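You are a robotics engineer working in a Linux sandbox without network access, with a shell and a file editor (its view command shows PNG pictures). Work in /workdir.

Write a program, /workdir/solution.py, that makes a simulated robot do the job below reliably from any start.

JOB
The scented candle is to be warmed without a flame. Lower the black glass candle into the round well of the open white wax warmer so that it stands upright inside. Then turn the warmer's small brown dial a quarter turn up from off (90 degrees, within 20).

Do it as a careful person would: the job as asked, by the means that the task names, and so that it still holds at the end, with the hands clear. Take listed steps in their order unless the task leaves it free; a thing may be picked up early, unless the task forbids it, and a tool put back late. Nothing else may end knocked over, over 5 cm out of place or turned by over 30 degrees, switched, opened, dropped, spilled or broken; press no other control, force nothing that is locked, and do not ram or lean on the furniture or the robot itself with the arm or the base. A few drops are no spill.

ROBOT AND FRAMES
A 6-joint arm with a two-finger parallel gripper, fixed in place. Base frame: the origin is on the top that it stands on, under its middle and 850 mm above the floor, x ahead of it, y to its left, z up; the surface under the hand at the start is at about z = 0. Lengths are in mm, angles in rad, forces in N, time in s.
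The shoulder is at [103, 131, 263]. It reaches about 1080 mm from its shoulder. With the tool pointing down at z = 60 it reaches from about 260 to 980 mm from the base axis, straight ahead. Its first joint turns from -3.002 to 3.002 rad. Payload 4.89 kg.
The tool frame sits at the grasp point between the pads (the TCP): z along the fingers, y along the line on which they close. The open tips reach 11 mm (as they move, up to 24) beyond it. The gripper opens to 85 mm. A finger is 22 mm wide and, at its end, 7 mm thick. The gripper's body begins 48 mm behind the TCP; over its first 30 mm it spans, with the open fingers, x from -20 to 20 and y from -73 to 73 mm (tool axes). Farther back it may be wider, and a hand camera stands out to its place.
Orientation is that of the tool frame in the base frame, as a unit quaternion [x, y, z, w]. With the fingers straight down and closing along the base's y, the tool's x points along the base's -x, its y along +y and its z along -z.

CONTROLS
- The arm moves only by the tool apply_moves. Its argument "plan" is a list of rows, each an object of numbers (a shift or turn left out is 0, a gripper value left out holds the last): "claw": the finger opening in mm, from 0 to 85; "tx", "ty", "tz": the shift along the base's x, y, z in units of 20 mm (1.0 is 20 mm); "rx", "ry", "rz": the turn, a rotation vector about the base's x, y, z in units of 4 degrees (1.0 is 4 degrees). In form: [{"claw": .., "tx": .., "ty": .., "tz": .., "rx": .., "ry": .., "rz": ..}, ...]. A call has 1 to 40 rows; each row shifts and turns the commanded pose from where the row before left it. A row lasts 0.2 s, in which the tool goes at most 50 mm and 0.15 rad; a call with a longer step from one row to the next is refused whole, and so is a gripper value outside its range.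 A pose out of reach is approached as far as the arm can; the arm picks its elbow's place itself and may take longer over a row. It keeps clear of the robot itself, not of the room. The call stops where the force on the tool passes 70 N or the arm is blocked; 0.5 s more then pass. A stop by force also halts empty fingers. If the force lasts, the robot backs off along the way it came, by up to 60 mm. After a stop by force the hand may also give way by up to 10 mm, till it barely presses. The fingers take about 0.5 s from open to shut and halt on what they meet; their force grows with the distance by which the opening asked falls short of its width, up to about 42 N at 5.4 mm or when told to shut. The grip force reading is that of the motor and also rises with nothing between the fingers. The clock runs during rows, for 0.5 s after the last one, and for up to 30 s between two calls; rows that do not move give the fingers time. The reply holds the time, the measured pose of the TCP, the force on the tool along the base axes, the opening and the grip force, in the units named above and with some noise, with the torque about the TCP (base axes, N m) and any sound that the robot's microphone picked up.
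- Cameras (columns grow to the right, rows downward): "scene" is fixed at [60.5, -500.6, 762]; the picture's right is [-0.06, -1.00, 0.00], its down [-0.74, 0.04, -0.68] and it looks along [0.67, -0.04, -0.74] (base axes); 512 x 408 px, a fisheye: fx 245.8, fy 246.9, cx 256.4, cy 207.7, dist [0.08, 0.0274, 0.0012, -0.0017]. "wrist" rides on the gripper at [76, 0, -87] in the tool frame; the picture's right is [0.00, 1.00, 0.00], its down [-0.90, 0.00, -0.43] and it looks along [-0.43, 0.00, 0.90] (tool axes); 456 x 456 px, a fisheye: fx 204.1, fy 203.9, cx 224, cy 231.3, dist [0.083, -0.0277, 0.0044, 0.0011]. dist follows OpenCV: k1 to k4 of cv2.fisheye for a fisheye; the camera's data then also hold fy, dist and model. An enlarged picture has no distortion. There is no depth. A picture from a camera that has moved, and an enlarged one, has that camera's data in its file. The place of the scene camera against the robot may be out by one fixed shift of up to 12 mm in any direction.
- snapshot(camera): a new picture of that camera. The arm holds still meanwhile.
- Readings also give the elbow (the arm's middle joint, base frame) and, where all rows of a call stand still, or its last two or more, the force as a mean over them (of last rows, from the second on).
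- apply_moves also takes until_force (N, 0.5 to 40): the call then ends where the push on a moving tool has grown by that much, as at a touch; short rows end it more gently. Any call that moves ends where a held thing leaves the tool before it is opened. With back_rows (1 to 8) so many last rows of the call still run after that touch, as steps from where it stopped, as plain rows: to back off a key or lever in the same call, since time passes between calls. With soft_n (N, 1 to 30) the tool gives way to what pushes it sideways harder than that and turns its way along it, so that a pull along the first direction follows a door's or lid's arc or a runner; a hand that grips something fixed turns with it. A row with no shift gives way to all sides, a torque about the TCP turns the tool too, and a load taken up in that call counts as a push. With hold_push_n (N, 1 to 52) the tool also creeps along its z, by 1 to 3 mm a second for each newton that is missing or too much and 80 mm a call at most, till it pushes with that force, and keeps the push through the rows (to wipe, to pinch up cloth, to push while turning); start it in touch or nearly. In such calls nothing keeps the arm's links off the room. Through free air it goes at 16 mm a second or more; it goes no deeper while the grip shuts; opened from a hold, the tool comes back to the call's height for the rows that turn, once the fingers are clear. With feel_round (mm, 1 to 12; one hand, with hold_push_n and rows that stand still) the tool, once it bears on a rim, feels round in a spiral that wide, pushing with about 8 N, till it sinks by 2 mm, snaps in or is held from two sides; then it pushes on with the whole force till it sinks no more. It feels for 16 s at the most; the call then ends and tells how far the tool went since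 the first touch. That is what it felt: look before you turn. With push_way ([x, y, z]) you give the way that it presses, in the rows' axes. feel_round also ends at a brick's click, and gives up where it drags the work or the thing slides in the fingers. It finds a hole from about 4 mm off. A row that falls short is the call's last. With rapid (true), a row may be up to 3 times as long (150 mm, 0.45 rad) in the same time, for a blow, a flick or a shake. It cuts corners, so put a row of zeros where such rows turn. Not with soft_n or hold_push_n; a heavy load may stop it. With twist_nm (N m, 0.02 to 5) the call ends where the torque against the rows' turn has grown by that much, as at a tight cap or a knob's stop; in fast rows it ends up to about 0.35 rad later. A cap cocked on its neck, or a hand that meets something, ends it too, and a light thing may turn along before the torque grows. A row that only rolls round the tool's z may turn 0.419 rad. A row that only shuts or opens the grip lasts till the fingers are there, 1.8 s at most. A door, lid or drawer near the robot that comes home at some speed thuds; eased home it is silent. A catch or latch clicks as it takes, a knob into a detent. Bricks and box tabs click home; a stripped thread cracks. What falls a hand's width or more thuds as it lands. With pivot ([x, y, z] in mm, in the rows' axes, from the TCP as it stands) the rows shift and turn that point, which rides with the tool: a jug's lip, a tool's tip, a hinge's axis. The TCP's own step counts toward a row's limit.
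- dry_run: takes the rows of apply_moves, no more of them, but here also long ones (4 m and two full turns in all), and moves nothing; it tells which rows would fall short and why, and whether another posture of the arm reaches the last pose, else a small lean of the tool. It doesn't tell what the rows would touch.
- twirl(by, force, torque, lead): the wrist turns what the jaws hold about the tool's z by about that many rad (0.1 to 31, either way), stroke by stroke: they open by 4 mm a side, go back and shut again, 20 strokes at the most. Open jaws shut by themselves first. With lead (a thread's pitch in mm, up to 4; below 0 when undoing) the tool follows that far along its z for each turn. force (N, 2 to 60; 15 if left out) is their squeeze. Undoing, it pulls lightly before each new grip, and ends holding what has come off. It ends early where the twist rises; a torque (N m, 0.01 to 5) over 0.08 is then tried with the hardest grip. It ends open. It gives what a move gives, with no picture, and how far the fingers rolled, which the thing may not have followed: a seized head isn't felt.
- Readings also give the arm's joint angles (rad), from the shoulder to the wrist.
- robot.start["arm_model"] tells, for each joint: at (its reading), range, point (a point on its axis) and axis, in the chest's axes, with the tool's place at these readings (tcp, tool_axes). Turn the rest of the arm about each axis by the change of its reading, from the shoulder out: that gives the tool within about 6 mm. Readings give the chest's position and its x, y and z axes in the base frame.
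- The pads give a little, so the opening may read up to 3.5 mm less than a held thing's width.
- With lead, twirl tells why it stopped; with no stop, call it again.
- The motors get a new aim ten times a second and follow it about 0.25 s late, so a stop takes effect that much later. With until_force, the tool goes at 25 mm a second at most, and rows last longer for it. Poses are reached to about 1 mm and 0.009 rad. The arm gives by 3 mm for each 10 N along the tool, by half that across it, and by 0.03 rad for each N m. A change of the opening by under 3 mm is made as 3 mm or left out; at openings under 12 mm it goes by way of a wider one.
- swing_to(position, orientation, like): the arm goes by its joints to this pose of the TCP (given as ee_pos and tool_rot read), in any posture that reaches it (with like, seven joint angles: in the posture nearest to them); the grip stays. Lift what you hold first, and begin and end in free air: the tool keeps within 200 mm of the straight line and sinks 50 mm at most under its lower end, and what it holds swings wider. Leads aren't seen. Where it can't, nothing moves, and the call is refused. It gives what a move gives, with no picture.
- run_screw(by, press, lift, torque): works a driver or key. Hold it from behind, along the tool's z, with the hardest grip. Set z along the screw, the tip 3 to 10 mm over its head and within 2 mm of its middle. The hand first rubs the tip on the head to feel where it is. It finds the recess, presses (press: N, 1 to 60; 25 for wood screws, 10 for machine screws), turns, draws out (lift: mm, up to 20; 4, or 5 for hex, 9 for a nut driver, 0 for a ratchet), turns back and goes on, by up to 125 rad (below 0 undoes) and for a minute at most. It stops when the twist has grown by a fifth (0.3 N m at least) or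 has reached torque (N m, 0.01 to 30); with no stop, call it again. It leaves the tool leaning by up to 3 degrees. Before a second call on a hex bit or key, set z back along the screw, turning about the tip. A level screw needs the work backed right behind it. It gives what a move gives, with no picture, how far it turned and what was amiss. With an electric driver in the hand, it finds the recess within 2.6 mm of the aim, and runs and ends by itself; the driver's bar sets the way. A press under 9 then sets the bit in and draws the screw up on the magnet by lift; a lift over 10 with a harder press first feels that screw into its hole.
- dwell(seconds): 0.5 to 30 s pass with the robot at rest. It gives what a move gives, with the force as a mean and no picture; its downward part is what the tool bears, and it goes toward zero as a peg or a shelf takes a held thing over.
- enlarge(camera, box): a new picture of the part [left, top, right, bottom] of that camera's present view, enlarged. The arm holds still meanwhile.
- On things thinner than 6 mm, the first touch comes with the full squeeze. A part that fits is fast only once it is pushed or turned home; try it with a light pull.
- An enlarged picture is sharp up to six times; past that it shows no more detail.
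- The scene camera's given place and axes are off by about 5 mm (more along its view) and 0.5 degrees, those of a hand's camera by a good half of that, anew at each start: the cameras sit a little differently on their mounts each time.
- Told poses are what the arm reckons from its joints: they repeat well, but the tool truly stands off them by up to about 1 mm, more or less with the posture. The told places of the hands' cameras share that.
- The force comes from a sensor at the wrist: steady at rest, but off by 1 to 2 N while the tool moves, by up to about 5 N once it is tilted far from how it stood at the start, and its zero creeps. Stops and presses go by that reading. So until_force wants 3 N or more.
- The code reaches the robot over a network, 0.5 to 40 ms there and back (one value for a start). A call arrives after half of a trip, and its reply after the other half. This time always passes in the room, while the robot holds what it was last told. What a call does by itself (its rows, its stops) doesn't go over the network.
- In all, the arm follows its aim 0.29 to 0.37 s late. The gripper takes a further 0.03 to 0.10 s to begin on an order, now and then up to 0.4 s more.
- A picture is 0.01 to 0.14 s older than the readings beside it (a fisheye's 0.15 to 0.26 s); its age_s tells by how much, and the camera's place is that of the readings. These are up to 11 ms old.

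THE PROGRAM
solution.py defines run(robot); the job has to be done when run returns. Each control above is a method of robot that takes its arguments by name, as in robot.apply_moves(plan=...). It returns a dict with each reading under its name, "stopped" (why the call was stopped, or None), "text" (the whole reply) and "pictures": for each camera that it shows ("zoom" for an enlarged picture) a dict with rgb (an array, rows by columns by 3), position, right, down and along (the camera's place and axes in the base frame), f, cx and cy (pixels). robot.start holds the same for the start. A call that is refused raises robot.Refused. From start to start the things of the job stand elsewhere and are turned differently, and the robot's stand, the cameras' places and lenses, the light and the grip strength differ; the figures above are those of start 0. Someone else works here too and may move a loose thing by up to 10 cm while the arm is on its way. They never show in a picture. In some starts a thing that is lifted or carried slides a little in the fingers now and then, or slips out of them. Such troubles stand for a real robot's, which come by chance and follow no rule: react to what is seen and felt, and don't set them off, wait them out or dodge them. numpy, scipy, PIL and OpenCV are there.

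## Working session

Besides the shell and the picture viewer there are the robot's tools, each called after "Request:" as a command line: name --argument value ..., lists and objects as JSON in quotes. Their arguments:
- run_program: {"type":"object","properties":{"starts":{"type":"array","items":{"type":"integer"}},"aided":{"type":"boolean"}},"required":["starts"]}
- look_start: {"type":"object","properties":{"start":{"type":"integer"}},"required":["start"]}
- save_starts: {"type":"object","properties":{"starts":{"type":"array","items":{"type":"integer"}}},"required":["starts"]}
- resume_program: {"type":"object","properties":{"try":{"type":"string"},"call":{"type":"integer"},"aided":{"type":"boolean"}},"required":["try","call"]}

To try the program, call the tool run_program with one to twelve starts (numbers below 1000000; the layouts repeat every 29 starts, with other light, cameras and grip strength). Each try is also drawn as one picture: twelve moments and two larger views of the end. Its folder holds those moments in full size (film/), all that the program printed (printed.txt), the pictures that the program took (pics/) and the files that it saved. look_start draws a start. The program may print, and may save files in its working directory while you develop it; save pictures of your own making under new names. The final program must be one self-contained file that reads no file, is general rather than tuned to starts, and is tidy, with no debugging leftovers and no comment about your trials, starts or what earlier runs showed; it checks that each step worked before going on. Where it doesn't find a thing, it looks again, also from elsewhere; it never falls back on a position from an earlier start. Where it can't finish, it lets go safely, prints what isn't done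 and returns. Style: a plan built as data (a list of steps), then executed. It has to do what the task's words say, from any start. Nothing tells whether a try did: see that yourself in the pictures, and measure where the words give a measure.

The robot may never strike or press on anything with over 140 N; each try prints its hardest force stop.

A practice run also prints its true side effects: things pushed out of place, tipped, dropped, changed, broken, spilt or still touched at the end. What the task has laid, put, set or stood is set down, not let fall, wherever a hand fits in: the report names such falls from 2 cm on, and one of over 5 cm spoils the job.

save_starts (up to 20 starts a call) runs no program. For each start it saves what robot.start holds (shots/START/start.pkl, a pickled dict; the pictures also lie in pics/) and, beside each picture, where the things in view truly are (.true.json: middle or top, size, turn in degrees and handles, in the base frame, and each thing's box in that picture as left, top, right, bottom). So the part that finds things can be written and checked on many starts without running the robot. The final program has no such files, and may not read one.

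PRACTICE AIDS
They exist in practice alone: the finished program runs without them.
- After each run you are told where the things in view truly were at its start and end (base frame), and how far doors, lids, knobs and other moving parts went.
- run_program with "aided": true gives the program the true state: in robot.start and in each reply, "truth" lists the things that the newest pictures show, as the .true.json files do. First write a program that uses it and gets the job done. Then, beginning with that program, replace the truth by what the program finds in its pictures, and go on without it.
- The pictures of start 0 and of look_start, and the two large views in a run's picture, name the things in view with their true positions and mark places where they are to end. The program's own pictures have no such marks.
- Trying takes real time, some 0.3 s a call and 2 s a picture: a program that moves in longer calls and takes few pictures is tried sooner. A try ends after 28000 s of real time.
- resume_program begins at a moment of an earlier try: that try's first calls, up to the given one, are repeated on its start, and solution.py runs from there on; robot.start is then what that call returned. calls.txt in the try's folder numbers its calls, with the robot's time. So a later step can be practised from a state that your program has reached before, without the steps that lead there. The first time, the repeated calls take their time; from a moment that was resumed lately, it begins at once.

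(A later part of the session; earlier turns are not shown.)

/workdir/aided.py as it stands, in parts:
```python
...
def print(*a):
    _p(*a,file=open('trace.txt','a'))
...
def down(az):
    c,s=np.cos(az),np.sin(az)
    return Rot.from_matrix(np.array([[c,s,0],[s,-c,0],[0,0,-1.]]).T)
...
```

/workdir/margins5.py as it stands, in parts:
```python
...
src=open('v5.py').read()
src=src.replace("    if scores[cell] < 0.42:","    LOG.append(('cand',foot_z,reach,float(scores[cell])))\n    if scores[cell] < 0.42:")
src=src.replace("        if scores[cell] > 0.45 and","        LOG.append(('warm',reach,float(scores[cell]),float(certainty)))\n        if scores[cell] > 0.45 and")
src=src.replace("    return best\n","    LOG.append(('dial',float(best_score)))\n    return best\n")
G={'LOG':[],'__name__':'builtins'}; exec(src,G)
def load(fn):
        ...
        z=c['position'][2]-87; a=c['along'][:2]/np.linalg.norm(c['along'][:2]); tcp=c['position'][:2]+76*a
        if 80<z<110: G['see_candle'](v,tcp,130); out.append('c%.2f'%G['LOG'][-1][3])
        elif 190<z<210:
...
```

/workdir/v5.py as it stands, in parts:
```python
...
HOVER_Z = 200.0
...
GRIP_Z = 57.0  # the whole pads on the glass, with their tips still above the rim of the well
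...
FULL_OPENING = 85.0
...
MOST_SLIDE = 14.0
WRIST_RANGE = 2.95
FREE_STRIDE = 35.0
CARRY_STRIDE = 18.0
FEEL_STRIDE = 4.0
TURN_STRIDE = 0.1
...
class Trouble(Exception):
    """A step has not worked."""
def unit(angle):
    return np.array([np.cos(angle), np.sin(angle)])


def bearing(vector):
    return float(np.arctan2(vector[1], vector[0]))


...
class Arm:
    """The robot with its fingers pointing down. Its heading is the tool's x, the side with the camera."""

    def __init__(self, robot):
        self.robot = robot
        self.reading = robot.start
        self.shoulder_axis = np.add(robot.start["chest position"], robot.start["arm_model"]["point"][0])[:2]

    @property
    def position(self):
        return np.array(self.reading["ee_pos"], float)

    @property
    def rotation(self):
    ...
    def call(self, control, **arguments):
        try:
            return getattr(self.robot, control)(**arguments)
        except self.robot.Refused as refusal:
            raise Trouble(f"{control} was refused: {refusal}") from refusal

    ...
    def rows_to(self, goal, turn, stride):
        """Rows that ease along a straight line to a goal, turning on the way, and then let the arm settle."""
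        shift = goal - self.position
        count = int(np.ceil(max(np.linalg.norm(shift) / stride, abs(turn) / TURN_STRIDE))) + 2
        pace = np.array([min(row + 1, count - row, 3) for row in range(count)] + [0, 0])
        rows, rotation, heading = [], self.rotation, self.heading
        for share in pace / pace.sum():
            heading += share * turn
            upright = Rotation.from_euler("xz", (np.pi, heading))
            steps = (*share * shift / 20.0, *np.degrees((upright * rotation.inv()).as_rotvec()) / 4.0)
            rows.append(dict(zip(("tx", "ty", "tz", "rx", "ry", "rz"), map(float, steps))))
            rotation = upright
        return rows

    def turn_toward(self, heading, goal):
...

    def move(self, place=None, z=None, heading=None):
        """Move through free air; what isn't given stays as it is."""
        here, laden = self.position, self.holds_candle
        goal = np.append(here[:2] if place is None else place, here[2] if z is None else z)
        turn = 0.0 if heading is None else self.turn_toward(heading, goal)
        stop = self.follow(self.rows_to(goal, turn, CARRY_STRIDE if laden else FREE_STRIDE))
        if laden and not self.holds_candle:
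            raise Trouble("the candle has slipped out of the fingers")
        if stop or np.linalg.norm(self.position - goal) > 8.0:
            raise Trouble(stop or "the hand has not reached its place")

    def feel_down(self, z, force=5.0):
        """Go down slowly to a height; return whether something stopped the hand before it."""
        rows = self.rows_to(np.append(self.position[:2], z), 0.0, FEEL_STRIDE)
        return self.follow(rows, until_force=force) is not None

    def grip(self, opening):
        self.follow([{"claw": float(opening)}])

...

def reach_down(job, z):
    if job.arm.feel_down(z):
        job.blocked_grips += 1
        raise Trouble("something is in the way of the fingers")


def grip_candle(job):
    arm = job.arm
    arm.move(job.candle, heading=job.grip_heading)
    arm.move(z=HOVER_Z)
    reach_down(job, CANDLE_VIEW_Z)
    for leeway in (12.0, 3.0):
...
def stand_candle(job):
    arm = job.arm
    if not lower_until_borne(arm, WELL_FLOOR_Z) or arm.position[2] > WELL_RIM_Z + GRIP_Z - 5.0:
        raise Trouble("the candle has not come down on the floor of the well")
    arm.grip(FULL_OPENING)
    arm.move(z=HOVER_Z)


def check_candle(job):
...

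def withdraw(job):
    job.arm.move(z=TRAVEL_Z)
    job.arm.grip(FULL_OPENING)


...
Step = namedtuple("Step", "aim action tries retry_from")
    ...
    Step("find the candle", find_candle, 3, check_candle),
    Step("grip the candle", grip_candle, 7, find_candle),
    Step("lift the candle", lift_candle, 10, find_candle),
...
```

Request:
resume_program --try "014_start142" --call 58 --aided true

```text
start 142: the program ran to its end; ended at 102 s after 1 calls; force stops 0; side effects: wax pot dial is still touched; picture: runs/018_start142/film.png
truly, at the start (base frame, mm): scented candle middle [297.0, -191.0, 39.0], turned 156.0 degrees; wax pot top [774.0, -188.0, 60.0], turned -141.0 degrees; wax warmer dial middle [688.0, -125.0, 61.0], turned to 0.0 degrees (shut 0.0, open 180.0); nail polish bottle middle [460.0, -177.0, 38.0], turned -35.0 degrees; nail polish bottle middle [484.0, -202.0, 38.0], turned -25.0 degrees; nail polish bottle middle [435.0, -152.0, 38.0], turned -45.0 degrees; nail polish bottle middle [414.0, -131.0, 38.0], turned -25.0 degrees; nail polish bottle middle [389.0, -106.0, 38.0], turned -35.0 degrees; brush soap bottle pump middle [670.0, -383.0, 171.0], slid to -0.0 (shut 0.0, open 13.0); cleaning tablet middle [497.0, -260.0, 7.0], turned -45.0 degrees; cleaning tablet middle [518.0, -281.0, 7.0], turned -45.0 degrees; nail tip stand middle [509.0, -127.0, 17.0], turned -45.0 degrees; nail polish bottle middle [364.0, -81.0, 38.0], turned -45.0 degrees; nail lamp sixty second button middle [583.0, -29.0, 98.0], slid to -0.0 (shut 0.0, open 4.0); mouth guard middle [559.0, -240.0, 10.0], turned -45.0 degrees; mouth guard dish middle [541.0, -258.0, 6.0], turned -45.0 degrees
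truly, at the end (base frame, mm): scented candle middle [774.0, -185.0, 99.0], turned 79.0 degrees; wax pot top [774.0, -188.0, 60.0], turned -141.0 degrees; wax warmer dial middle [687.0, -125.0, 61.0], turned to 0.2 degrees (shut 0.0, open 180.0); wax warmer middle [755.0, -165.0, 49.0], turned -141.0 degrees; nail lamp sixty second button middle [583.0, -29.0, 98.0], slid to -0.0 (shut 0.0, open 4.0); nail lamp middle [583.0, 11.0, 48.0], turned -45.0 degrees; mouth guard middle [559.0, -240.0, 10.0], turned -45.0 degrees; wax warmer lid middle [819.0, -245.0, 172.0], turned to 87.5 degrees (shut 0.0, open 88.0); wax warmer cord middle [874.0, -172.0, 57.0]; nail tip stand middle [509.0, -127.0, 17.0], turned -45.0 degrees; nail lamp thirty second button middle [544.0, 11.0, 98.0], slid to -0.0 (shut 0.0, open 4.0); mouth guard dish middle [541.0, -258.0, 6.0], turned -45.0 degrees; nail lamp cord middle [730.0, 83.0, 29.0]; nail polish bottle middle [484.0, -202.0, 38.0], turned -25.0 degrees; soaking cup middle [622.0, -339.0, 35.0], turned -45.0 degrees; nail polish bottle middle [460.0, -177.0, 38.0], turned -35.0 degrees
truly, parts that move: wax warmer dial turns from 0 (shut) to 180 (open) degrees: 0 at the start, 0 to 0.2 on the way, 0.2 at the end; brush soap bottle pump slides from 0 (shut) to 13 (open) mm: -0 at the start, -0 to -0 on the way, -0 at the end; nail lamp sixty second button slides from 0 (shut) to 4 (open) mm: -0 at the start, -0 to -0 on the way, -0 at the end; wax warmer lid turns from 0 (shut) to 88 (open) degrees: 87.5 at the start, 87.5 to 87.5 on the way, 87.5 at the end; nail lamp thirty second button slides from 0 (shut) to 4 (open) mm: -0 at the start, -0 to -0 on the way, -0 at the end
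time: 101.8
ee_pos: [687.8, -126.0, 94.4]
tool_rot: [0.434, 0.901, 0.001, 0.001]
force: [-1.6, -0.8, 1.0]
mean force: [-1.24, -0.29, 0.98]
moment: [0.0, -0.01, 0.01]
gripper_width: 5.9
gripper_force: 28.3
joint angles: [-0.408, 0.614, 0.0, 1.73, 2.347, 1.571, 0.489]
elbow: [288.0, -91.0, 610.0]
joints allow a turn about the tool's z of: [2.443, -3.491]
chest position: [-0.1, -0.1, 263.0]
chest axes: [[1.0, 0.0, 0.0], [0.0, 1.0, 0.0], [0.0, 0.0, 1.0]]
[{'name': 'wax warmer dial', 'centre': [687.0, -125.0, 61.0], 'handles': [[687.0, -125.0, 64.0]], 'moves': 'turns', 'axis': [0.0, 0.0, -1.0], 'pivot': [687.0, -125.0, 50.0], 'now': 0.2, 'shut_open': [0.0, 180.0]}, {'name': 'wax warmer', 'centre': [755.0, -165.0, 49.0], 'size': [151.0, 211.0, 98.0], 'yaw': -141.0, 'tilt': 0, 'foot_top_z': [0.0, 98.0]}, {'name': 'wax warmer lid', 'centre': [819.0, -245.0, 172.0], 'handles': [[815.0, -239.0, 251.0]], 'moves': 'turns', 'axis': [0.78, 0.63, 0.0], 'pivot': [818.0, -243.0, 100.0], 'now': 87.5, 'shut_open': [0.0, 88.0]}, {'name': 'wax warmer cord', 'centre': [874.0, -172.0, 57.0], 'corners': [[938.0, -80.0, 120.0], [937.0, -77.0, 114.0], [800.0, -257.0, 13.0], [810.0, -263.0, 12.0]], 'top_z': 120.0}]
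[('scented candle', [774.0, -185.0, 99.0], 79.0, 0, None), ('wax warmer dial', [687.0, -125.0, 61.0], None, None, 0.2), ('wax warmer', [755.0, -165.0, 49.0], -141.0, 0, None), ('wax warmer lid', [819.0, -245.0, 172.0], None, None, 87.5), ('wax warmer cord', [874.0, -172.0, 57.0], None, None, None)]
```

Request:
resume_program --try "014_start142" --call 59 --aided true

```text
start 142: the program ran to its end; ended at 106 s after 1 calls; force stops 0; side effects: wax pot dial is still touched; picture: runs/019_start142/film.png
truly, at the start (base frame, mm): scented candle middle [297.0, -191.0, 39.0], turned 156.0 degrees; wax pot top [774.0, -188.0, 60.0], turned -141.0 degrees; wax warmer dial middle [688.0, -125.0, 61.0], turned to 0.0 degrees (shut 0.0, open 180.0); nail polish bottle middle [460.0, -177.0, 38.0], turned -35.0 degrees; nail polish bottle middle [484.0, -202.0, 38.0], turned -25.0 degrees; nail polish bottle middle [435.0, -152.0, 38.0], turned -45.0 degrees; nail polish bottle middle [414.0, -131.0, 38.0], turned -25.0 degrees; nail polish bottle middle [389.0, -106.0, 38.0], turned -35.0 degrees; brush soap bottle pump middle [670.0, -383.0, 171.0], slid to -0.0 (shut 0.0, open 13.0); cleaning tablet middle [497.0, -260.0, 7.0], turned -45.0 degrees; cleaning tablet middle [518.0, -281.0, 7.0], turned -45.0 degrees; nail tip stand middle [509.0, -127.0, 17.0], turned -45.0 degrees; nail polish bottle middle [364.0, -81.0, 38.0], turned -45.0 degrees; nail lamp sixty second button middle [583.0, -29.0, 98.0], slid to -0.0 (shut 0.0, open 4.0); mouth guard middle [559.0, -240.0, 10.0], turned -45.0 degrees; mouth guard dish middle [541.0, -258.0, 6.0], turned -45.0 degrees
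truly, at the end (base frame, mm): scented candle middle [774.0, -185.0, 99.0], turned 79.0 degrees; wax pot top [774.0, -188.0, 60.0], turned -141.0 degrees; wax warmer dial middle [688.0, -125.0, 61.0], turned to 90.4 degrees (shut 0.0, open 180.0); wax warmer middle [755.0, -165.0, 49.0], turned -141.0 degrees; nail lamp sixty second button middle [583.0, -29.0, 98.0], slid to -0.0 (shut 0.0, open 4.0); nail lamp middle [583.0, 11.0, 48.0], turned -45.0 degrees; mouth guard middle [559.0, -240.0, 10.0], turned -45.0 degrees; wax warmer lid middle [819.0, -245.0, 172.0], turned to 87.5 degrees (shut 0.0, open 88.0); nail tip stand middle [509.0, -127.0, 17.0], turned -45.0 degrees; wax warmer cord middle [874.0, -172.0, 58.0]; nail lamp thirty second button middle [544.0, 11.0, 98.0], slid to -0.0 (shut 0.0, open 4.0); mouth guard dish middle [541.0, -258.0, 6.0], turned -45.0 degrees; nail lamp cord middle [730.0, 83.0, 29.0]; nail polish bottle middle [484.0, -202.0, 38.0], turned -25.0 degrees; soaking cup middle [622.0, -339.0, 35.0], turned -45.0 degrees; nail polish bottle middle [460.0, -177.0, 38.0], turned -35.0 degrees
truly, parts that move: wax warmer dial turns from 0 (shut) to 180 (open) degrees: 0 at the start, 0 to 90.4 on the way, 90.4 at the end; brush soap bottle pump slides from 0 (shut) to 13 (open) mm: -0 at the start, -0 to -0 on the way, -0 at the end; nail lamp sixty second button slides from 0 (shut) to 4 (open) mm: -0 at the start, -0 to -0 on the way, -0 at the end; wax warmer lid turns from 0 (shut) to 88 (open) degrees: 87.5 at the start, 87.5 to 87.5 on the way, 87.5 at the end; nail lamp thirty second button slides from 0 (shut) to 4 (open) mm: -0 at the start, -0 to -0 on the way, -0 at the end
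time: 106.5
ee_pos: [687.1, -125.4, 94.4]
tool_rot: [0.945, 0.327, -0.001, 0.0]
force: [-0.5, 2.8, 0.4]
mean force: [-2.01, 2.58, 0.62]
moment: [-0.11, 0.29, 0.04]
gripper_width: 5.9
gripper_force: 28.3
joint angles: [-0.408, 0.614, 0.0, 1.728, 2.34, 1.573, 2.068]
elbow: [288.0, -91.0, 610.0]
joints allow a turn about the tool's z of: [0.873, -5.061]
chest position: [-0.1, -0.1, 263.0]
chest axes: [[1.0, 0.0, 0.0], [0.0, 1.0, 0.0], [0.0, 0.0, 1.0]]
[{'name': 'wax warmer dial', 'centre': [688.0, -125.0, 61.0], 'handles': [[688.0, -125.0, 64.0]], 'moves': 'turns', 'axis': [0.0, 0.0, -1.0], 'pivot': [688.0, -125.0, 50.0], 'now': 90.4, 'shut_open': [0.0, 180.0]}, {'name': 'wax warmer', 'centre': [755.0, -165.0, 49.0], 'size': [151.0, 211.0, 98.0], 'yaw': -141.0, 'tilt': 0, 'foot_top_z': [0.0, 98.0]}, {'name': 'wax warmer lid', 'centre': [819.0, -245.0, 172.0], 'handles': [[815.0, -239.0, 251.0]], 'moves': 'turns', 'axis': [0.78, 0.62, 0.0], 'pivot': [818.0, -243.0, 100.0], 'now': 87.5, 'shut_open': [0.0, 88.0]}, {'name': 'wax warmer cord', 'centre': [874.0, -172.0, 58.0], 'corners': [[938.0, -80.0, 120.0], [937.0, -77.0, 114.0], [800.0, -257.0, 13.0], [810.0, -262.0, 12.0]], 'top_z': 120.0}]
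[('scented candle', [774.0, -185.0, 99.0], 79.0, 0, None), ('wax warmer dial', [688.0, -125.0, 61.0], None, None, 90.4), ('wax warmer', [755.0, -165.0, 49.0], -141.0, 0, None), ('wax warmer lid', [819.0, -245.0, 172.0], None, None, 87.5), ('wax warmer cord', [874.0, -172.0, 58.0], None, None, None)]
```

Request:
resume_program --try "014_start142" --call 60 --aided true

```text
start 142: the program ran to its end; ended at 108 s after 1 calls; force stops 0; side effects: wax pot dial is still touched; picture: runs/020_start142/film.png
truly, at the start (base frame, mm): scented candle middle [297.0, -191.0, 39.0], turned 156.0 degrees; wax pot top [774.0, -188.0, 60.0], turned -141.0 degrees; wax warmer dial middle [688.0, -125.0, 61.0], turned to 0.0 degrees (shut 0.0, open 180.0); nail polish bottle middle [460.0, -177.0, 38.0], turned -35.0 degrees; nail polish bottle middle [484.0, -202.0, 38.0], turned -25.0 degrees; nail polish bottle middle [435.0, -152.0, 38.0], turned -45.0 degrees; nail polish bottle middle [414.0, -131.0, 38.0], turned -25.0 degrees; nail polish bottle middle [389.0, -106.0, 38.0], turned -35.0 degrees; brush soap bottle pump middle [670.0, -383.0, 171.0], slid to -0.0 (shut 0.0, open 13.0); cleaning tablet middle [497.0, -260.0, 7.0], turned -45.0 degrees; cleaning tablet middle [518.0, -281.0, 7.0], turned -45.0 degrees; nail tip stand middle [509.0, -127.0, 17.0], turned -45.0 degrees; nail polish bottle middle [364.0, -81.0, 38.0], turned -45.0 degrees; nail lamp sixty second button middle [583.0, -29.0, 98.0], slid to -0.0 (shut 0.0, open 4.0); mouth guard middle [559.0, -240.0, 10.0], turned -45.0 degrees; mouth guard dish middle [541.0, -258.0, 6.0], turned -45.0 degrees
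truly, at the end (base frame, mm): scented candle middle [774.0, -185.0, 99.0], turned 79.0 degrees; wax pot top [774.0, -188.0, 60.0], turned -141.0 degrees; wax warmer dial middle [688.0, -125.0, 61.0], turned to 90.5 degrees (shut 0.0, open 180.0); wax warmer middle [755.0, -165.0, 49.0], turned -141.0 degrees; nail lamp sixty second button middle [583.0, -29.0, 98.0], slid to -0.0 (shut 0.0, open 4.0); nail lamp middle [583.0, 11.0, 48.0], turned -45.0 degrees; mouth guard middle [559.0, -240.0, 10.0], turned -45.0 degrees; wax warmer lid middle [819.0, -245.0, 172.0], turned to 87.5 degrees (shut 0.0, open 88.0); wax warmer cord middle [873.0, -172.0, 58.0]; nail tip stand middle [509.0, -127.0, 17.0], turned -45.0 degrees; nail lamp thirty second button middle [544.0, 11.0, 98.0], slid to -0.0 (shut 0.0, open 4.0); mouth guard dish middle [541.0, -258.0, 6.0], turned -45.0 degrees; nail lamp cord middle [730.0, 83.0, 29.0]; nail polish bottle middle [484.0, -202.0, 38.0], turned -25.0 degrees; soaking cup middle [622.0, -339.0, 35.0], turned -45.0 degrees; nail polish bottle middle [460.0, -177.0, 38.0], turned -35.0 degrees
truly, parts that move: wax warmer dial turns from 0 (shut) to 180 (open) degrees: 0 at the start, 0 to 90.5 on the way, 90.5 at the end; brush soap bottle pump slides from 0 (shut) to 13 (open) mm: -0 at the start, -0 to -0 on the way, -0 at the end; nail lamp sixty second button slides from 0 (shut) to 4 (open) mm: -0 at the start, -0 to -0 on the way, -0 at the end; wax warmer lid turns from 0 (shut) to 88 (open) degrees: 87.5 at the start, 87.5 to 87.5 on the way, 87.5 at the end; nail lamp thirty second button slides from 0 (shut) to 4 (open) mm: -0 at the start, -0 to -0 on the way, -0 at the end
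time: 107.5
ee_pos: [687.4, -126.2, 94.1]
tool_rot: [0.944, 0.33, 0.002, 0.0]
force: [0.0, 0.2, 0.0]
mean force: [-0.45, 0.42, 0.49]
moment: [-0.04, 0.01, 0.02]
gripper_width: 16.6
gripper_force: 0.1
joint angles: [-0.41, 0.614, 0.0, 1.731, 2.349, 1.569, 2.059]
elbow: [287.0, -91.0, 610.0]
joints allow a turn about the tool's z of: [0.873, -5.061]
chest position: [-0.1, -0.1, 263.0]
chest axes: [[1.0, 0.0, 0.0], [0.0, 1.0, 0.0], [0.0, 0.0, 1.0]]
[{'name': 'wax warmer dial', 'centre': [688.0, -125.0, 61.0], 'handles': [[688.0, -125.0, 64.0]], 'moves': 'turns', 'axis': [0.0, 0.0, -1.0], 'pivot': [688.0, -125.0, 50.0], 'now': 90.5, 'shut_open': [0.0, 180.0]}, {'name': 'wax warmer', 'centre': [755.0, -165.0, 49.0], 'size': [151.0, 211.0, 98.0], 'yaw': -141.0, 'tilt': 0, 'foot_top_z': [0.0, 98.0]}, {'name': 'wax warmer lid', 'centre': [819.0, -245.0, 172.0], 'handles': [[815.0, -239.0, 251.0]], 'moves': 'turns', 'axis': [0.78, 0.62, 0.0], 'pivot': [818.0, -243.0, 100.0], 'now': 87.5, 'shut_open': [0.0, 88.0]}, {'name': 'wax warmer cord', 'centre': [874.0, -172.0, 58.0], 'corners': [[938.0, -80.0, 120.0], [937.0, -77.0, 114.0], [800.0, -258.0, 14.0], [809.0, -262.0, 12.0]], 'top_z': 120.0}]
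[('scented candle', [774.0, -185.0, 99.0], 79.0, 0, None), ('wax warmer dial', [688.0, -125.0, 61.0], None, None, 90.5), ('wax warmer', [755.0, -165.0, 49.0], -141.0, 0, None), ('wax warmer lid', [819.0, -245.0, 172.0], None, None, 87.5), ('wax warmer cord', [873.0, -172.0, 58.0], None, None, None)]
```

Request:
resume_program --try "014_start142" --call 61 --aided true

```text
start 142: the program ran to its end; ended at 109 s after 1 calls; force stops 0; side effects: none; picture: runs/021_start142/film.png
truly, at the start (base frame, mm): scented candle middle [297.0, -191.0, 39.0], turned 156.0 degrees; wax pot top [774.0, -188.0, 60.0], turned -141.0 degrees; wax warmer dial middle [688.0, -125.0, 61.0], turned to 0.0 degrees (shut 0.0, open 180.0); nail polish bottle middle [460.0, -177.0, 38.0], turned -35.0 degrees; nail polish bottle middle [484.0, -202.0, 38.0], turned -25.0 degrees; nail polish bottle middle [435.0, -152.0, 38.0], turned -45.0 degrees; nail polish bottle middle [414.0, -131.0, 38.0], turned -25.0 degrees; nail polish bottle middle [389.0, -106.0, 38.0], turned -35.0 degrees; brush soap bottle pump middle [670.0, -383.0, 171.0], slid to -0.0 (shut 0.0, open 13.0); cleaning tablet middle [497.0, -260.0, 7.0], turned -45.0 degrees; cleaning tablet middle [518.0, -281.0, 7.0], turned -45.0 degrees; nail tip stand middle [509.0, -127.0, 17.0], turned -45.0 degrees; nail polish bottle middle [364.0, -81.0, 38.0], turned -45.0 degrees; nail lamp sixty second button middle [583.0, -29.0, 98.0], slid to -0.0 (shut 0.0, open 4.0); mouth guard middle [559.0, -240.0, 10.0], turned -45.0 degrees; mouth guard dish middle [541.0, -258.0, 6.0], turned -45.0 degrees
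truly, at the end (base frame, mm): scented candle middle [778.0, -178.0, 99.0], turned 81.0 degrees; wax pot top [786.0, -170.0, 60.0], turned -134.0 degrees; wax warmer dial middle [692.0, -119.0, 61.0], turned to 91.7 degrees (shut 0.0, open 180.0); wax warmer middle [764.0, -150.0, 49.0], turned -134.0 degrees; nail lamp sixty second button middle [583.0, -29.0, 98.0], slid to -0.0 (shut 0.0, open 4.0); wax warmer lid middle [839.0, -221.0, 172.0], turned to 88.0 degrees (shut 0.0, open 88.0); nail lamp middle [583.0, 11.0, 48.0], turned -45.0 degrees; nail lamp thirty second button middle [544.0, 11.0, 98.0], slid to -0.0 (shut 0.0, open 4.0); mouth guard middle [559.0, -240.0, 10.0], turned -45.0 degrees; nail tip stand middle [509.0, -127.0, 17.0], turned -45.0 degrees; wax warmer cord middle [893.0, -178.0, 63.0]; mouth guard dish middle [541.0, -258.0, 6.0], turned -45.0 degrees; nail lamp cord middle [730.0, 83.0, 29.0]; nail polish bottle middle [484.0, -202.0, 38.0], turned -25.0 degrees; soaking cup middle [622.0, -339.0, 35.0], turned -45.0 degrees; wax warmer plug middle [946.0, -72.0, 150.0], turned -45.0 degrees
truly, parts that move: wax warmer dial turns from 0 (shut) to 180 (open) degrees: 0 at the start, 0 to 91.7 on the way, 91.7 at the end; brush soap bottle pump slides from 0 (shut) to 13 (open) mm: -0 at the start, -0 to -0 on the way, -0 at the end; nail lamp sixty second button slides from 0 (shut) to 4 (open) mm: -0 at the start, -0 to -0 on the way, -0 at the end; wax warmer lid turns from 0 (shut) to 88 (open) degrees: 87.5 at the start, 87.5 to 88 on the way, 88 at the end; nail lamp thirty second button slides from 0 (shut) to 4 (open) mm: -0 at the start, -0 to -0 on the way, -0 at the end
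time: 109.3
ee_pos: [687.9, -125.8, 134.6]
tool_rot: [0.944, 0.33, -0.002, 0.0]
force: [-0.2, 0.0, -0.9]
mean force: [-0.35, -0.05, -0.72]
moment: [0.01, -0.03, -0.01]
gripper_width: 16.6
gripper_force: 0.1
joint angles: [-0.407, 0.553, 0.0, 1.702, 2.251, 1.573, 2.061]
elbow: [268.0, -82.0, 625.0]
joints allow a turn about the tool's z of: [0.873, -5.061]
chest position: [-0.1, -0.1, 263.0]
chest axes: [[1.0, 0.0, 0.0], [0.0, 1.0, 0.0], [0.0, 0.0, 1.0]]
[{'name': 'wax warmer dial', 'centre': [692.0, -119.0, 61.0], 'handles': [[692.0, -119.0, 64.0]], 'moves': 'turns', 'axis': [0.0, 0.0, -1.0], 'pivot': [692.0, -119.0, 50.0], 'now': 91.7, 'shut_open': [0.0, 180.0]}, {'name': 'wax warmer', 'centre': [764.0, -150.0, 49.0], 'size': [151.0, 211.0, 98.0], 'yaw': -134.0, 'tilt': 0, 'foot_top_z': [0.0, 98.0]}, {'name': 'wax warmer lid', 'centre': [839.0, -221.0, 172.0], 'handles': [[834.0, -216.0, 251.0]], 'moves': 'turns', 'axis': [0.69, 0.72, 0.0], 'pivot': [837.0, -219.0, 100.0], 'now': 88.0, 'shut_open': [0.0, 88.0]}, {'name': 'wax warmer cord', 'centre': [893.0, -178.0, 63.0], 'corners': [[939.0, -80.0, 120.0], [937.0, -77.0, 114.0], [826.0, -246.0, 10.0], [837.0, -251.0, 9.0]], 'top_z': 120.0}, {'name': 'wax warmer plug', 'centre': [946.0, -72.0, 150.0], 'size': [36.0, 40.0, 43.0], 'yaw': -45.0, 'tilt': 91, 'foot_top_z': [130.0, 170.0]}]
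[('scented candle', [778.0, -178.0, 99.0], 81.0, 0, None), ('wax warmer dial', [692.0, -119.0, 61.0], None, None, 91.7), ('wax warmer', [764.0, -150.0, 49.0], -134.0, 0, None), ('wax warmer lid', [839.0, -221.0, 172.0], None, None, 88.0), ('wax warmer cord', [893.0, -178.0, 63.0], None, None, None), ('wax warmer plug', [946.0, -72.0, 150.0], -45.0, 91, None)]
```

```bash
cd /workdir && cat > probe142.txt <<'E'


def run(robot):
    def show(r):
        t = robot.snapshot(camera='wrist')['truth']
        print(r['time'], r['ee_pos'], r['force'], r['moment'], [(x['name'][-6:], x.get('centre'), x.get('yaw')) for x in t if x['name'] in ('wax warmer', 'wax warmer cord')])
    for _ in range(4):
        show(robot.dwell(seconds=1.0))
    for _ in range(8):
        show(robot.apply_moves(plan=[dict(tz=0.25)]))
E
cat v5.py probe142.txt > solution.py
```

```text
(no output)
```

Request:
resume_program --try "014_start142" --call 60 --aided true

```text
start 142: the program ran to its end; ended at 120 s after 24 calls; force stops 0; side effects: none; picture: runs/022_start142/film.png
truly, at the start (base frame, mm): scented candle middle [297.0, -191.0, 39.0], turned 156.0 degrees; wax pot top [774.0, -188.0, 60.0], turned -141.0 degrees; wax warmer dial middle [688.0, -125.0, 61.0], turned to 0.0 degrees (shut 0.0, open 180.0); nail polish bottle middle [460.0, -177.0, 38.0], turned -35.0 degrees; nail polish bottle middle [484.0, -202.0, 38.0], turned -25.0 degrees; nail polish bottle middle [435.0, -152.0, 38.0], turned -45.0 degrees; nail polish bottle middle [414.0, -131.0, 38.0], turned -25.0 degrees; nail polish bottle middle [389.0, -106.0, 38.0], turned -35.0 degrees; brush soap bottle pump middle [670.0, -383.0, 171.0], slid to -0.0 (shut 0.0, open 13.0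); cleaning tablet middle [497.0, -260.0, 7.0], turned -45.0 degrees; cleaning tablet middle [518.0, -281.0, 7.0], turned -45.0 degrees; nail tip stand middle [509.0, -127.0, 17.0], turned -45.0 degrees; nail polish bottle middle [364.0, -81.0, 38.0], turned -45.0 degrees; nail lamp sixty second button middle [583.0, -29.0, 98.0], slid to -0.0 (shut 0.0, open 4.0); mouth guard middle [559.0, -240.0, 10.0], turned -45.0 degrees; mouth guard dish middle [541.0, -258.0, 6.0], turned -45.0 degrees
truly, at the end (base frame, mm): scented candle middle [778.0, -178.0, 99.0], turned 81.0 degrees; wax pot top [786.0, -170.0, 60.0], turned -134.0 degrees; wax warmer dial middle [692.0, -119.0, 61.0], turned to 91.7 degrees (shut 0.0, open 180.0); wax warmer middle [764.0, -150.0, 49.0], turned -134.0 degrees; nail lamp sixty second button middle [583.0, -29.0, 98.0], slid to -0.0 (shut 0.0, open 4.0); wax warmer lid middle [839.0, -221.0, 172.0], turned to 88.0 degrees (shut 0.0, open 88.0); nail lamp middle [583.0, 11.0, 48.0], turned -45.0 degrees; nail lamp thirty second button middle [544.0, 11.0, 98.0], slid to -0.0 (shut 0.0, open 4.0); mouth guard middle [559.0, -240.0, 10.0], turned -45.0 degrees; nail tip stand middle [509.0, -127.0, 17.0], turned -45.0 degrees; wax warmer cord middle [893.0, -178.0, 63.0]; mouth guard dish middle [541.0, -258.0, 6.0], turned -45.0 degrees; nail lamp cord middle [730.0, 83.0, 29.0]; nail polish bottle middle [484.0, -202.0, 38.0], turned -25.0 degrees; soaking cup middle [622.0, -339.0, 35.0], turned -45.0 degrees; wax warmer plug middle [946.0, -72.0, 150.0], turned -45.0 degrees
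truly, parts that move: wax warmer dial turns from 0 (shut) to 180 (open) degrees: 0 at the start, 0 to 91.7 on the way, 91.7 at the end; brush soap bottle pump slides from 0 (shut) to 13 (open) mm: -0 at the start, -0 to -0 on the way, -0 at the end; nail lamp sixty second button slides from 0 (shut) to 4 (open) mm: -0 at the start, -0 to -0 on the way, -0 at the end; wax warmer lid turns from 0 (shut) to 88 (open) degrees: 87.5 at the start, 87.5 to 88 on the way, 88 at the end; nail lamp thirty second button slides from 0 (shut) to 4 (open) mm: -0 at the start, -0 to -0 on the way, -0 at the end
109.0 [687.4, -126.2, 94.1] [0.1, 0.3, -0.2] [-0.05, 0.02, 0.01] [('warmer', [764.0, -150.0, 49.0], -134.0), ('r cord', [893.0, -178.0, 63.0], None)]
110.5 [687.4, -126.2, 94.1] [0.2, 0.3, 0.1] [-0.04, 0.04, 0.02] [('warmer', [764.0, -150.0, 49.0], -134.0), ('r cord', [893.0, -178.0, 63.0], None)]
112.1 [687.4, -126.2, 94.1] [0.1, 0.2, 0.2] [-0.01, 0.02, 0.02] [('warmer', [764.0, -150.0, 49.0], -134.0), ('r cord', [893.0, -178.0, 63.0], None)]
113.6 [687.4, -126.2, 94.1] [0.2, 0.3, 0.2] [-0.03, 0.03, 0.02] [('warmer', [764.0, -150.0, 49.0], -134.0), ('r cord', [893.0, -178.0, 63.0], None)]
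114.5 [687.2, -126.0, 99.1] [-0.4, 0.1, -0.9] [-0.01, -0.04, 0.0] [('warmer', [764.0, -150.0, 49.0], -134.0), ('r cord', [893.0, -178.0, 63.0], None)]
115.3 [687.5, -126.0, 103.4] [-0.1, 0.1, -1.0] [-0.03, -0.01, -0.01] [('warmer', [764.0, -150.0, 49.0], -134.0), ('r cord', [893.0, -178.0, 63.0], None)]
116.2 [687.6, -125.8, 108.4] [-0.4, 0.4, -0.6] [-0.06, -0.06, -0.01] [('warmer', [764.0, -150.0, 49.0], -134.0), ('r cord', [893.0, -178.0, 63.0], None)]
117.0 [687.3, -126.0, 114.0] [0.1, -0.1, -0.9] [0.01, 0.0, -0.01] [('warmer', [764.0, -150.0, 49.0], -134.0), ('r cord', [893.0, -178.0, 63.0], None)]
117.8 [687.1, -125.9, 119.1] [-0.3, -0.3, -0.6] [0.05, -0.05, -0.01] [('warmer', [764.0, -150.0, 49.0], -134.0), ('r cord', [893.0, -178.0, 63.0], None)]
118.7 [687.2, -125.8, 124.0] [-0.4, 0.2, -0.6] [-0.03, -0.06, -0.02] [('warmer', [764.0, -150.0, 49.0], -134.0), ('r cord', [893.0, -178.0, 63.0], None)]
119.5 [688.2, -125.7, 129.3] [-0.2, -0.4, -1.0] [0.05, -0.03, -0.02] [('warmer', [764.0, -150.0, 49.0], -134.0), ('r cord', [893.0, -178.0, 63.0], None)]
120.4 [687.9, -125.6, 133.5] [-0.3, -0.1, -0.9] [0.01, -0.05, 0.0] [('warmer', [764.0, -150.0, 49.0], -134.0), ('r cord', [893.0, -178.0, 63.0], None)]
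```

```bash
cd /workdir && cp v5.py v6.py && python - <<'E'
s=open('v6.py').read()
def rep(a,b):
    global s
    assert s.count(a)==1,(s.count(a),a)
    s=s.replace(a,b)
rep('WRIST_RANGE = 2.95\n','WRIST_RANGE = 2.95\nLEANS = np.radians([0, 10, 17, 24, 31])\n')
rep('''    """The robot with its fingers pointing down. Its heading is the tool's x, the side with the camera."""
''','''    """The robot with its fingers pointing down.

    Its heading is the tool's x, the side with the camera; a lean tips the wrist over to that side.
    """
''')
rep('''        self.reading = robot.start
''','''        self.reading = robot.start
        self.lean = 0.0
''')
rep('''        shift = goal - self.position
        count = int(np.ceil(max(np.linalg.norm(shift) / stride, abs(turn) / TURN_STRIDE))) + 2
        pace = np.array([min(row + 1, count - row, 3) for row in range(count)] + [0, 0])
        rows, rotation, heading = [], self.rotation, self.heading
        for share in pace / pace.sum():
            heading += share * turn
            upright = Rotation.from_euler("xz", (np.pi, heading))
            steps = (*share * shift / 20.0, *np.degrees((upright * rotation.inv()).as_rotvec()) / 4.0)
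            rows.append(dict(zip(("tx", "ty", "tz", "rx", "ry", "rz"), map(float, steps))))
            rotation = upright
        return rows
''','''        rows, rotation = [], self.rotation
        _, lean, heading = rotation.as_euler("xyz")
        shift, tip = goal - self.position, self.lean - lean
        count = int(np.ceil(max(np.linalg.norm(shift) / stride, np.hypot(turn, tip) / TURN_STRIDE))) + 2
        pace = np.array([min(row + 1, count - row, 3) for row in range(count)] + [0, 0])
        for share in pace / pace.sum():
            lean, heading = lean + share * tip, heading + share * turn
            aim = Rotation.from_euler("xyz", (np.pi, lean, heading))
            steps = (*share * shift / 20.0, *np.degrees((aim * rotation.inv()).as_rotvec()) / 4.0)
            rows.append(dict(zip(("tx", "ty", "tz", "rx", "ry", "rz"), map(float, steps))))
            rotation = aim
        return rows
''')
rep('''    def move(self, place=None, z=None, heading=None):
        """Move through free air; what isn't given stays as it is."""
''','''    def reaches(self, goal):
        """Whether the arm would get to a goal without meeting the robot's own body."""
        return not self.call("dry_run", plan=self.rows_to(goal, 0.0, FREE_STRIDE)).get("would fall short")

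    def move(self, place=None, z=None, heading=None, lean=None):
        """Move through free air; what isn't given stays as it is."""
        self.lean = self.lean if lean is None else lean
''')
rep('''def reach_down(job, z):
    if job.arm.feel_down(z):
        job.blocked_grips += 1
        raise Trouble("something is in the way of the fingers")


def grip_candle(job):
    arm = job.arm
    arm.move(job.candle, heading=job.grip_heading)
    arm.move(z=HOVER_Z)
''','''def poise_over_candle(job):
    """Close to its own base, the arm only gets down to the candle with the wrist leaning outward."""
    arm = job.arm
    outward = bearing(job.candle - arm.shoulder_axis)
    for lean in LEANS:
        arm.move(job.candle, heading=outward if lean else job.grip_heading, lean=lean)
        if arm.reaches(np.append(job.candle - 8.0 * unit(outward), GRIP_Z - 12.0)):
            job.grip_heading = arm.heading
            return
    raise Trouble("the candle stands too close to the robot")


def reach_down(job, z):
    if job.arm.feel_down(z) or job.arm.position[2] > z + 4.0:
        job.blocked_grips += 1
        raise Trouble("the hand is held up on its way down")


def grip_candle(job):
    arm = job.arm
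    arm.move(z=HOVER_Z)
''')
rep('''    arm.grip(FULL_OPENING)
    arm.move(z=HOVER_Z)

''','''    arm.grip(FULL_OPENING)
    arm.move(z=HOVER_Z, lean=0.0)

''')
rep('''        withdraw(job)

''','''        withdraw(job)
        arm.move(lean=0.0)

''')
rep('''    Step("grip the candle",''','''    Step("bring the hand over the candle", poise_over_candle, 3, find_candle),
    Step("grip the candle",''')
open('v6.py','w').write(s)
E
cat > resume_cand.txt <<'E'


_run2 = run
def run(robot):
    robot.start['arm_model']
    print(robot.dry_run(plan=[dict(tz=-0.1)]))
    _run2(robot)
E
cat v6.py tracewrap2.txt resume_cand.txt > solution.py
```

```text
(no output)
```

Request:
resume_program --try "014_start136" --call 22

```text
start 136: the program ran to its end; ended at 343 s after 129 calls; force stops 0; side effects: none; picture: runs/023_start136/film.png
truly, at the start (base frame, mm): scented candle middle [200.0, -266.0, 39.0], turned 148.0 degrees; wax pot top [771.0, -134.0, 60.0], turned -45.0 degrees; wax warmer dial middle [718.0, -227.0, 61.0], turned to 0.0 degrees (shut 0.0, open 180.0); nail lamp thirty second button middle [544.0, 11.0, 98.0], slid to -0.0 (shut 0.0, open 4.0); nail lamp sixty second button middle [583.0, -29.0, 98.0], slid to -0.0 (shut 0.0, open 4.0); nail lamp middle [583.0, 11.0, 48.0], turned -45.0 degrees; nail tip stand middle [438.0, -56.0, 17.0], turned -45.0 degrees; uv steriliser start button middle [410.0, 85.0, 43.0], slid to -0.0 (shut 0.0, open 4.0); nail tip stand middle [509.0, -127.0, 17.0], turned -45.0 degrees; nail lamp plug middle [776.0, 98.0, 150.0], turned -45.0 degrees; nail polish bottle middle [414.0, -131.0, 38.0], turned -25.0 degrees; nail polish bottle middle [435.0, -152.0, 38.0], turned -45.0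 degrees; nail polish bottle middle [389.0, -106.0, 38.0], turned -35.0 degrees; nail polish bottle middle [460.0, -177.0, 38.0], turned -35.0 degrees; nail polish bottle middle [364.0, -81.0, 38.0], turned -45.0 degrees; wax warmer lid middle [823.0, -82.0, 172.0], turned to 88.0 degrees (shut 0.0, open 88.0)
truly, at the end (base frame, mm): scented candle middle [226.0, -206.0, 39.0], turned 146.0 degrees; wax pot top [771.0, -134.0, 60.0], turned -45.0 degrees; wax warmer dial middle [718.0, -227.0, 61.0], turned to 0.0 degrees (shut 0.0, open 180.0); nail polish bottle middle [364.0, -81.0, 38.0], turned -45.0 degrees; nail polish bottle middle [389.0, -106.0, 38.0], turned -35.0 degrees; nail polish bottle middle [414.0, -131.0, 38.0], turned -25.0 degrees; nail polish bottle middle [435.0, -152.0, 38.0], turned -45.0 degrees; tongue scraper middle [255.0, -3.0, 7.0], turned -45.0 degrees; nail polish bottle middle [460.0, -177.0, 38.0], turned -35.0 degrees; nail polish bottle middle [484.0, -201.0, 38.0], turned -25.0 degrees; grooming tray middle [283.0, 28.0, 6.0], turned -45.0 degrees; nail tip stand middle [438.0, -56.0, 17.0], turned -45.0 degrees; tweezers middle [255.0, 57.0, 8.0], turned -45.0 degrees; cleaning tablet middle [497.0, -259.0, 7.0], turned -45.0 degrees; pocket comb middle [315.0, 61.0, 7.0], turned -45.0 degrees; nail tip stand middle [509.0, -127.0, 17.0], turned -45.0 degrees
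truly, parts that move: wax warmer dial turns from 0 (shut) to 180 (open) degrees: 0 at the start, 0 to 0 on the way, 0 at the end; nail lamp thirty second button slides from 0 (shut) to 4 (open) mm: -0 at the start, -0 to -0 on the way, -0 at the end; nail lamp sixty second button slides from 0 (shut) to 4 (open) mm: -0 at the start, -0 to -0 on the way, -0 at the end; uv steriliser start button slides from 0 (shut) to 4 (open) mm: -0 at the start, -0 to -0 on the way, -0 at the end; wax warmer lid turns from 0 (shut) to 88 (open) degrees: 88 at the start, 88 to 88 on the way, 88 at the end; brush soap bottle pump slides from 0 (shut) to 13 (open) mm: -0 at the start, -0 to -0 on the way, -0 at the end
{'stopped': None, 'text': 'every row is in reach', 'every row is in reach': '', 'pictures': {}}
Could not grip the candle: the candle is no longer where it was seen.
Could not grip the candle: the candle is no longer where it was seen.
Could not grip the candle: the candle is no longer where it was seen.
Could not grip the candle: the candle is no longer where it was seen.
Could not grip the candle: the candle is no longer where it was seen.
Could not grip the candle: the candle is no longer where it was seen.
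Could not grip the candle: the candle is no longer where it was seen.
Not done: grip the candle; lift the candle; carry the candle over the well; stand the candle in the well; see the candle in the well; find the dial; turn the dial a quarter turn up; see the dial at a quarter turn; take the hand clear.
```

```bash
cd /workdir && cut -c1-200 runs/023_start136/trace.txt | sed -n 4,20p; python - <<'E'
import glob,json,numpy as np,cv2
from PIL import Image
src=open('v6.py').read()
src=src.replace("    if scores[cell] < 0.42:","    LOG.append((float(scores[cell]),places[cell]))\n    if scores[cell] < 0.42:")
G={'LOG':[],'__name__':'builtins'}; exec(src,G)
def load(fn):
    c=json.load(open(fn[:-4]+'.json')); c={k:(np.array(v) if isinstance(v,list) else v) for k,v in c.items()}; c['rgb']=np.array(Image.open(fn).convert('RGB')); return c
ims=[]
for fn in sorted(glob.glob('runs/023_start136/pics/*_wrist.png')):
    c=load(fn)
    if c['position'][2]<220:
        p=G['see_candle'](G['View'](c),np.array([226.,-206]),130); print(fn[-13:],c['position'],p,G['LOG'][-1]); ims.append(cv2.imread(fn))
cv2.imwrite('/tmp/a.png',np.hstack(ims[:2]))
E
```

```text
45.2 5  [650.7, -37.2, 265.1] [-0.8, -0.7, 0.2] 85.3 0.0  | [0.09, -0.11, -0.01] [-0.29, 0.29, 0.0, 1.71, 1.995, 1.574, -1.059] h-136
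48.2 11  [649.3, -255.4, 265.1] [0.1, -1.0, -0.2] 85.3 0.0  | [0.15, 0.03, -0.02] [-0.62, 0.401, 0.0, 1.553, 1.95, 1.571, -1.407] h-135
51.2 11  [435.5, -269.5, 265.4] [0.1, -0.4, -0.5] 85.3 0.1  | [0.07, 0.03, -0.02] [-0.918, -0.016, 0.0, 2.066, 2.058, 1.569, -1.698] h-135
54.2 11  [230.1, -202.3, 264.8] [0.3, -0.8, -0.1] 85.3 0.1  | [0.13, 0.05, 0.0] [-1.4, -0.628, 0.0, 2.456, 1.824, 1.574, -2.189] h-135
56.9 10  [230.9, -202.7, 265.7] [-0.1, -1.8, -0.1] 85.3 0.1  | [0.26, 0.01, 0.0] [-1.401, -0.63, 0.0, 2.456, 1.824, 1.571, -2.737] h-103
65.5 40  [231.3, -202.8, 265.5] [-0.9, -1.0, -0.5] 85.3 0.1  | [0.13, -0.14, 0.0] [-1.276, -0.604, 0.0, 2.461, 1.895, 1.691, 1.243] h35
69.7 18  [230.8, -203.0, 265.2] [-0.3, -0.8, 0.6] 85.3 0.0  | [0.12, -0.04, -0.02] [-1.321, -0.478, 0.0, 2.363, 1.731, 1.648, 2.691] h-50
71.5 6  [231.3, -202.4, 200.1] [-0.7, -1.0, 0.8] 85.3 0.1  | [0.15, -0.11, -0.04] [-1.321, -0.377, 0.0, 2.494, 1.957, 1.646, 2.691] h-50
78.1 30 5.0 [231.1, -202.8, 99.0] [-1.0, -1.5, 0.2] 85.3 0.1  | [0.21, -0.11, -0.04] [-1.323, -0.063, 0.0, 2.655, 2.429, 1.646, 2.69] h-50
79.0 1  [231.1, -202.9, 99.0] [-0.9, -1.5, 0.2] 85.3 0.0  | [0.21, -0.11, -0.04] [-1.323, -0.063, 0.0, 2.655, 2.429, 1.646, 2.69] h-50
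81.4 9  [231.1, -202.1, 265.2] [-0.2, -0.2, -0.2] 85.3 0.0  | [0.04, 0.0, -0.01] [-1.318, -0.476, 0.0, 2.361, 1.726, 1.649, 2.695] h-50
82.2 1  [231.1, -202.1, 265.2] [-0.2, -0.2, -0.3] 85.3 0.0  | [0.06, 0.0, -0.01] [-1.318, -0.476, 0.0, 2.361, 1.726, 1.649, 2.695] h-50
84.0 6  [231.0, -202.7, 265.0] [0.1, -1.1, -0.5] 85.3 0.1  | [0.16, 0.04, -0.01] [-1.401, -0.635, 0.0, 2.461, 1.831, 1.569, 2.606] h-50
85.6 5  [231.0, -202.7, 265.0] [-0.5, -1.3, -0.9] 85.3 0.0  | [0.19, -0.06, -0.01] [-1.395, -0.627, 0.0, 2.456, 1.827, 1.576, 2.613] h-50
94.4 40  [227.1, -202.4, 264.2] [0.6, -0.9, -0.7] 85.3 0.1  | [0.14, 0.08, -0.01] [-1.422, -0.646, 0.0, 2.464, 1.822, 1.566, -1.312] h174
97.4 12  [226.3, -202.9, 265.0] [0.1, -0.7, -0.5] 85.3 0.1  | [0.11, 0.02, -0.01] [-1.426, -0.642, 0.0, 2.461, 1.815, 1.564, -2.215] h-135
100.1 10  [231.3, -202.5, 265.0] [0.3, -0.1, -0.4] 85.3 0.1  | [0.0, 0.04, -0.02] [-1.396, -0.634, 0.0, 2.461, 1.834, 1.574, -2.712] h-105
057_wrist.png [ 289.5 -272.6  171.3] None (0.372440904378891, array([ 222., -198.]))
080_wrist.png [ 289.9 -271.7  171.6] None (0.3793318569660187, array([ 222., -200.]))
101_wrist.png [ 289.4 -272.   171.5] None (0.37133586406707764, array([ 222., -200.]))
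121_wrist.png [ 289.1 -273.5  171. ] None (0.3900350034236908, array([ 222., -198.]))
140_wrist.png [ 289.1 -272.4  171.8] None (0.3418588936328888, array([ 224., -198.]))
160_wrist.png [ 288.9 -271.7  171.5] None (0.34347790479660034, array([ 222., -198.]))
180_wrist.png [ 289.8 -271.8  171. ] None (0.3581348657608032, array([ 222., -200.]))
```

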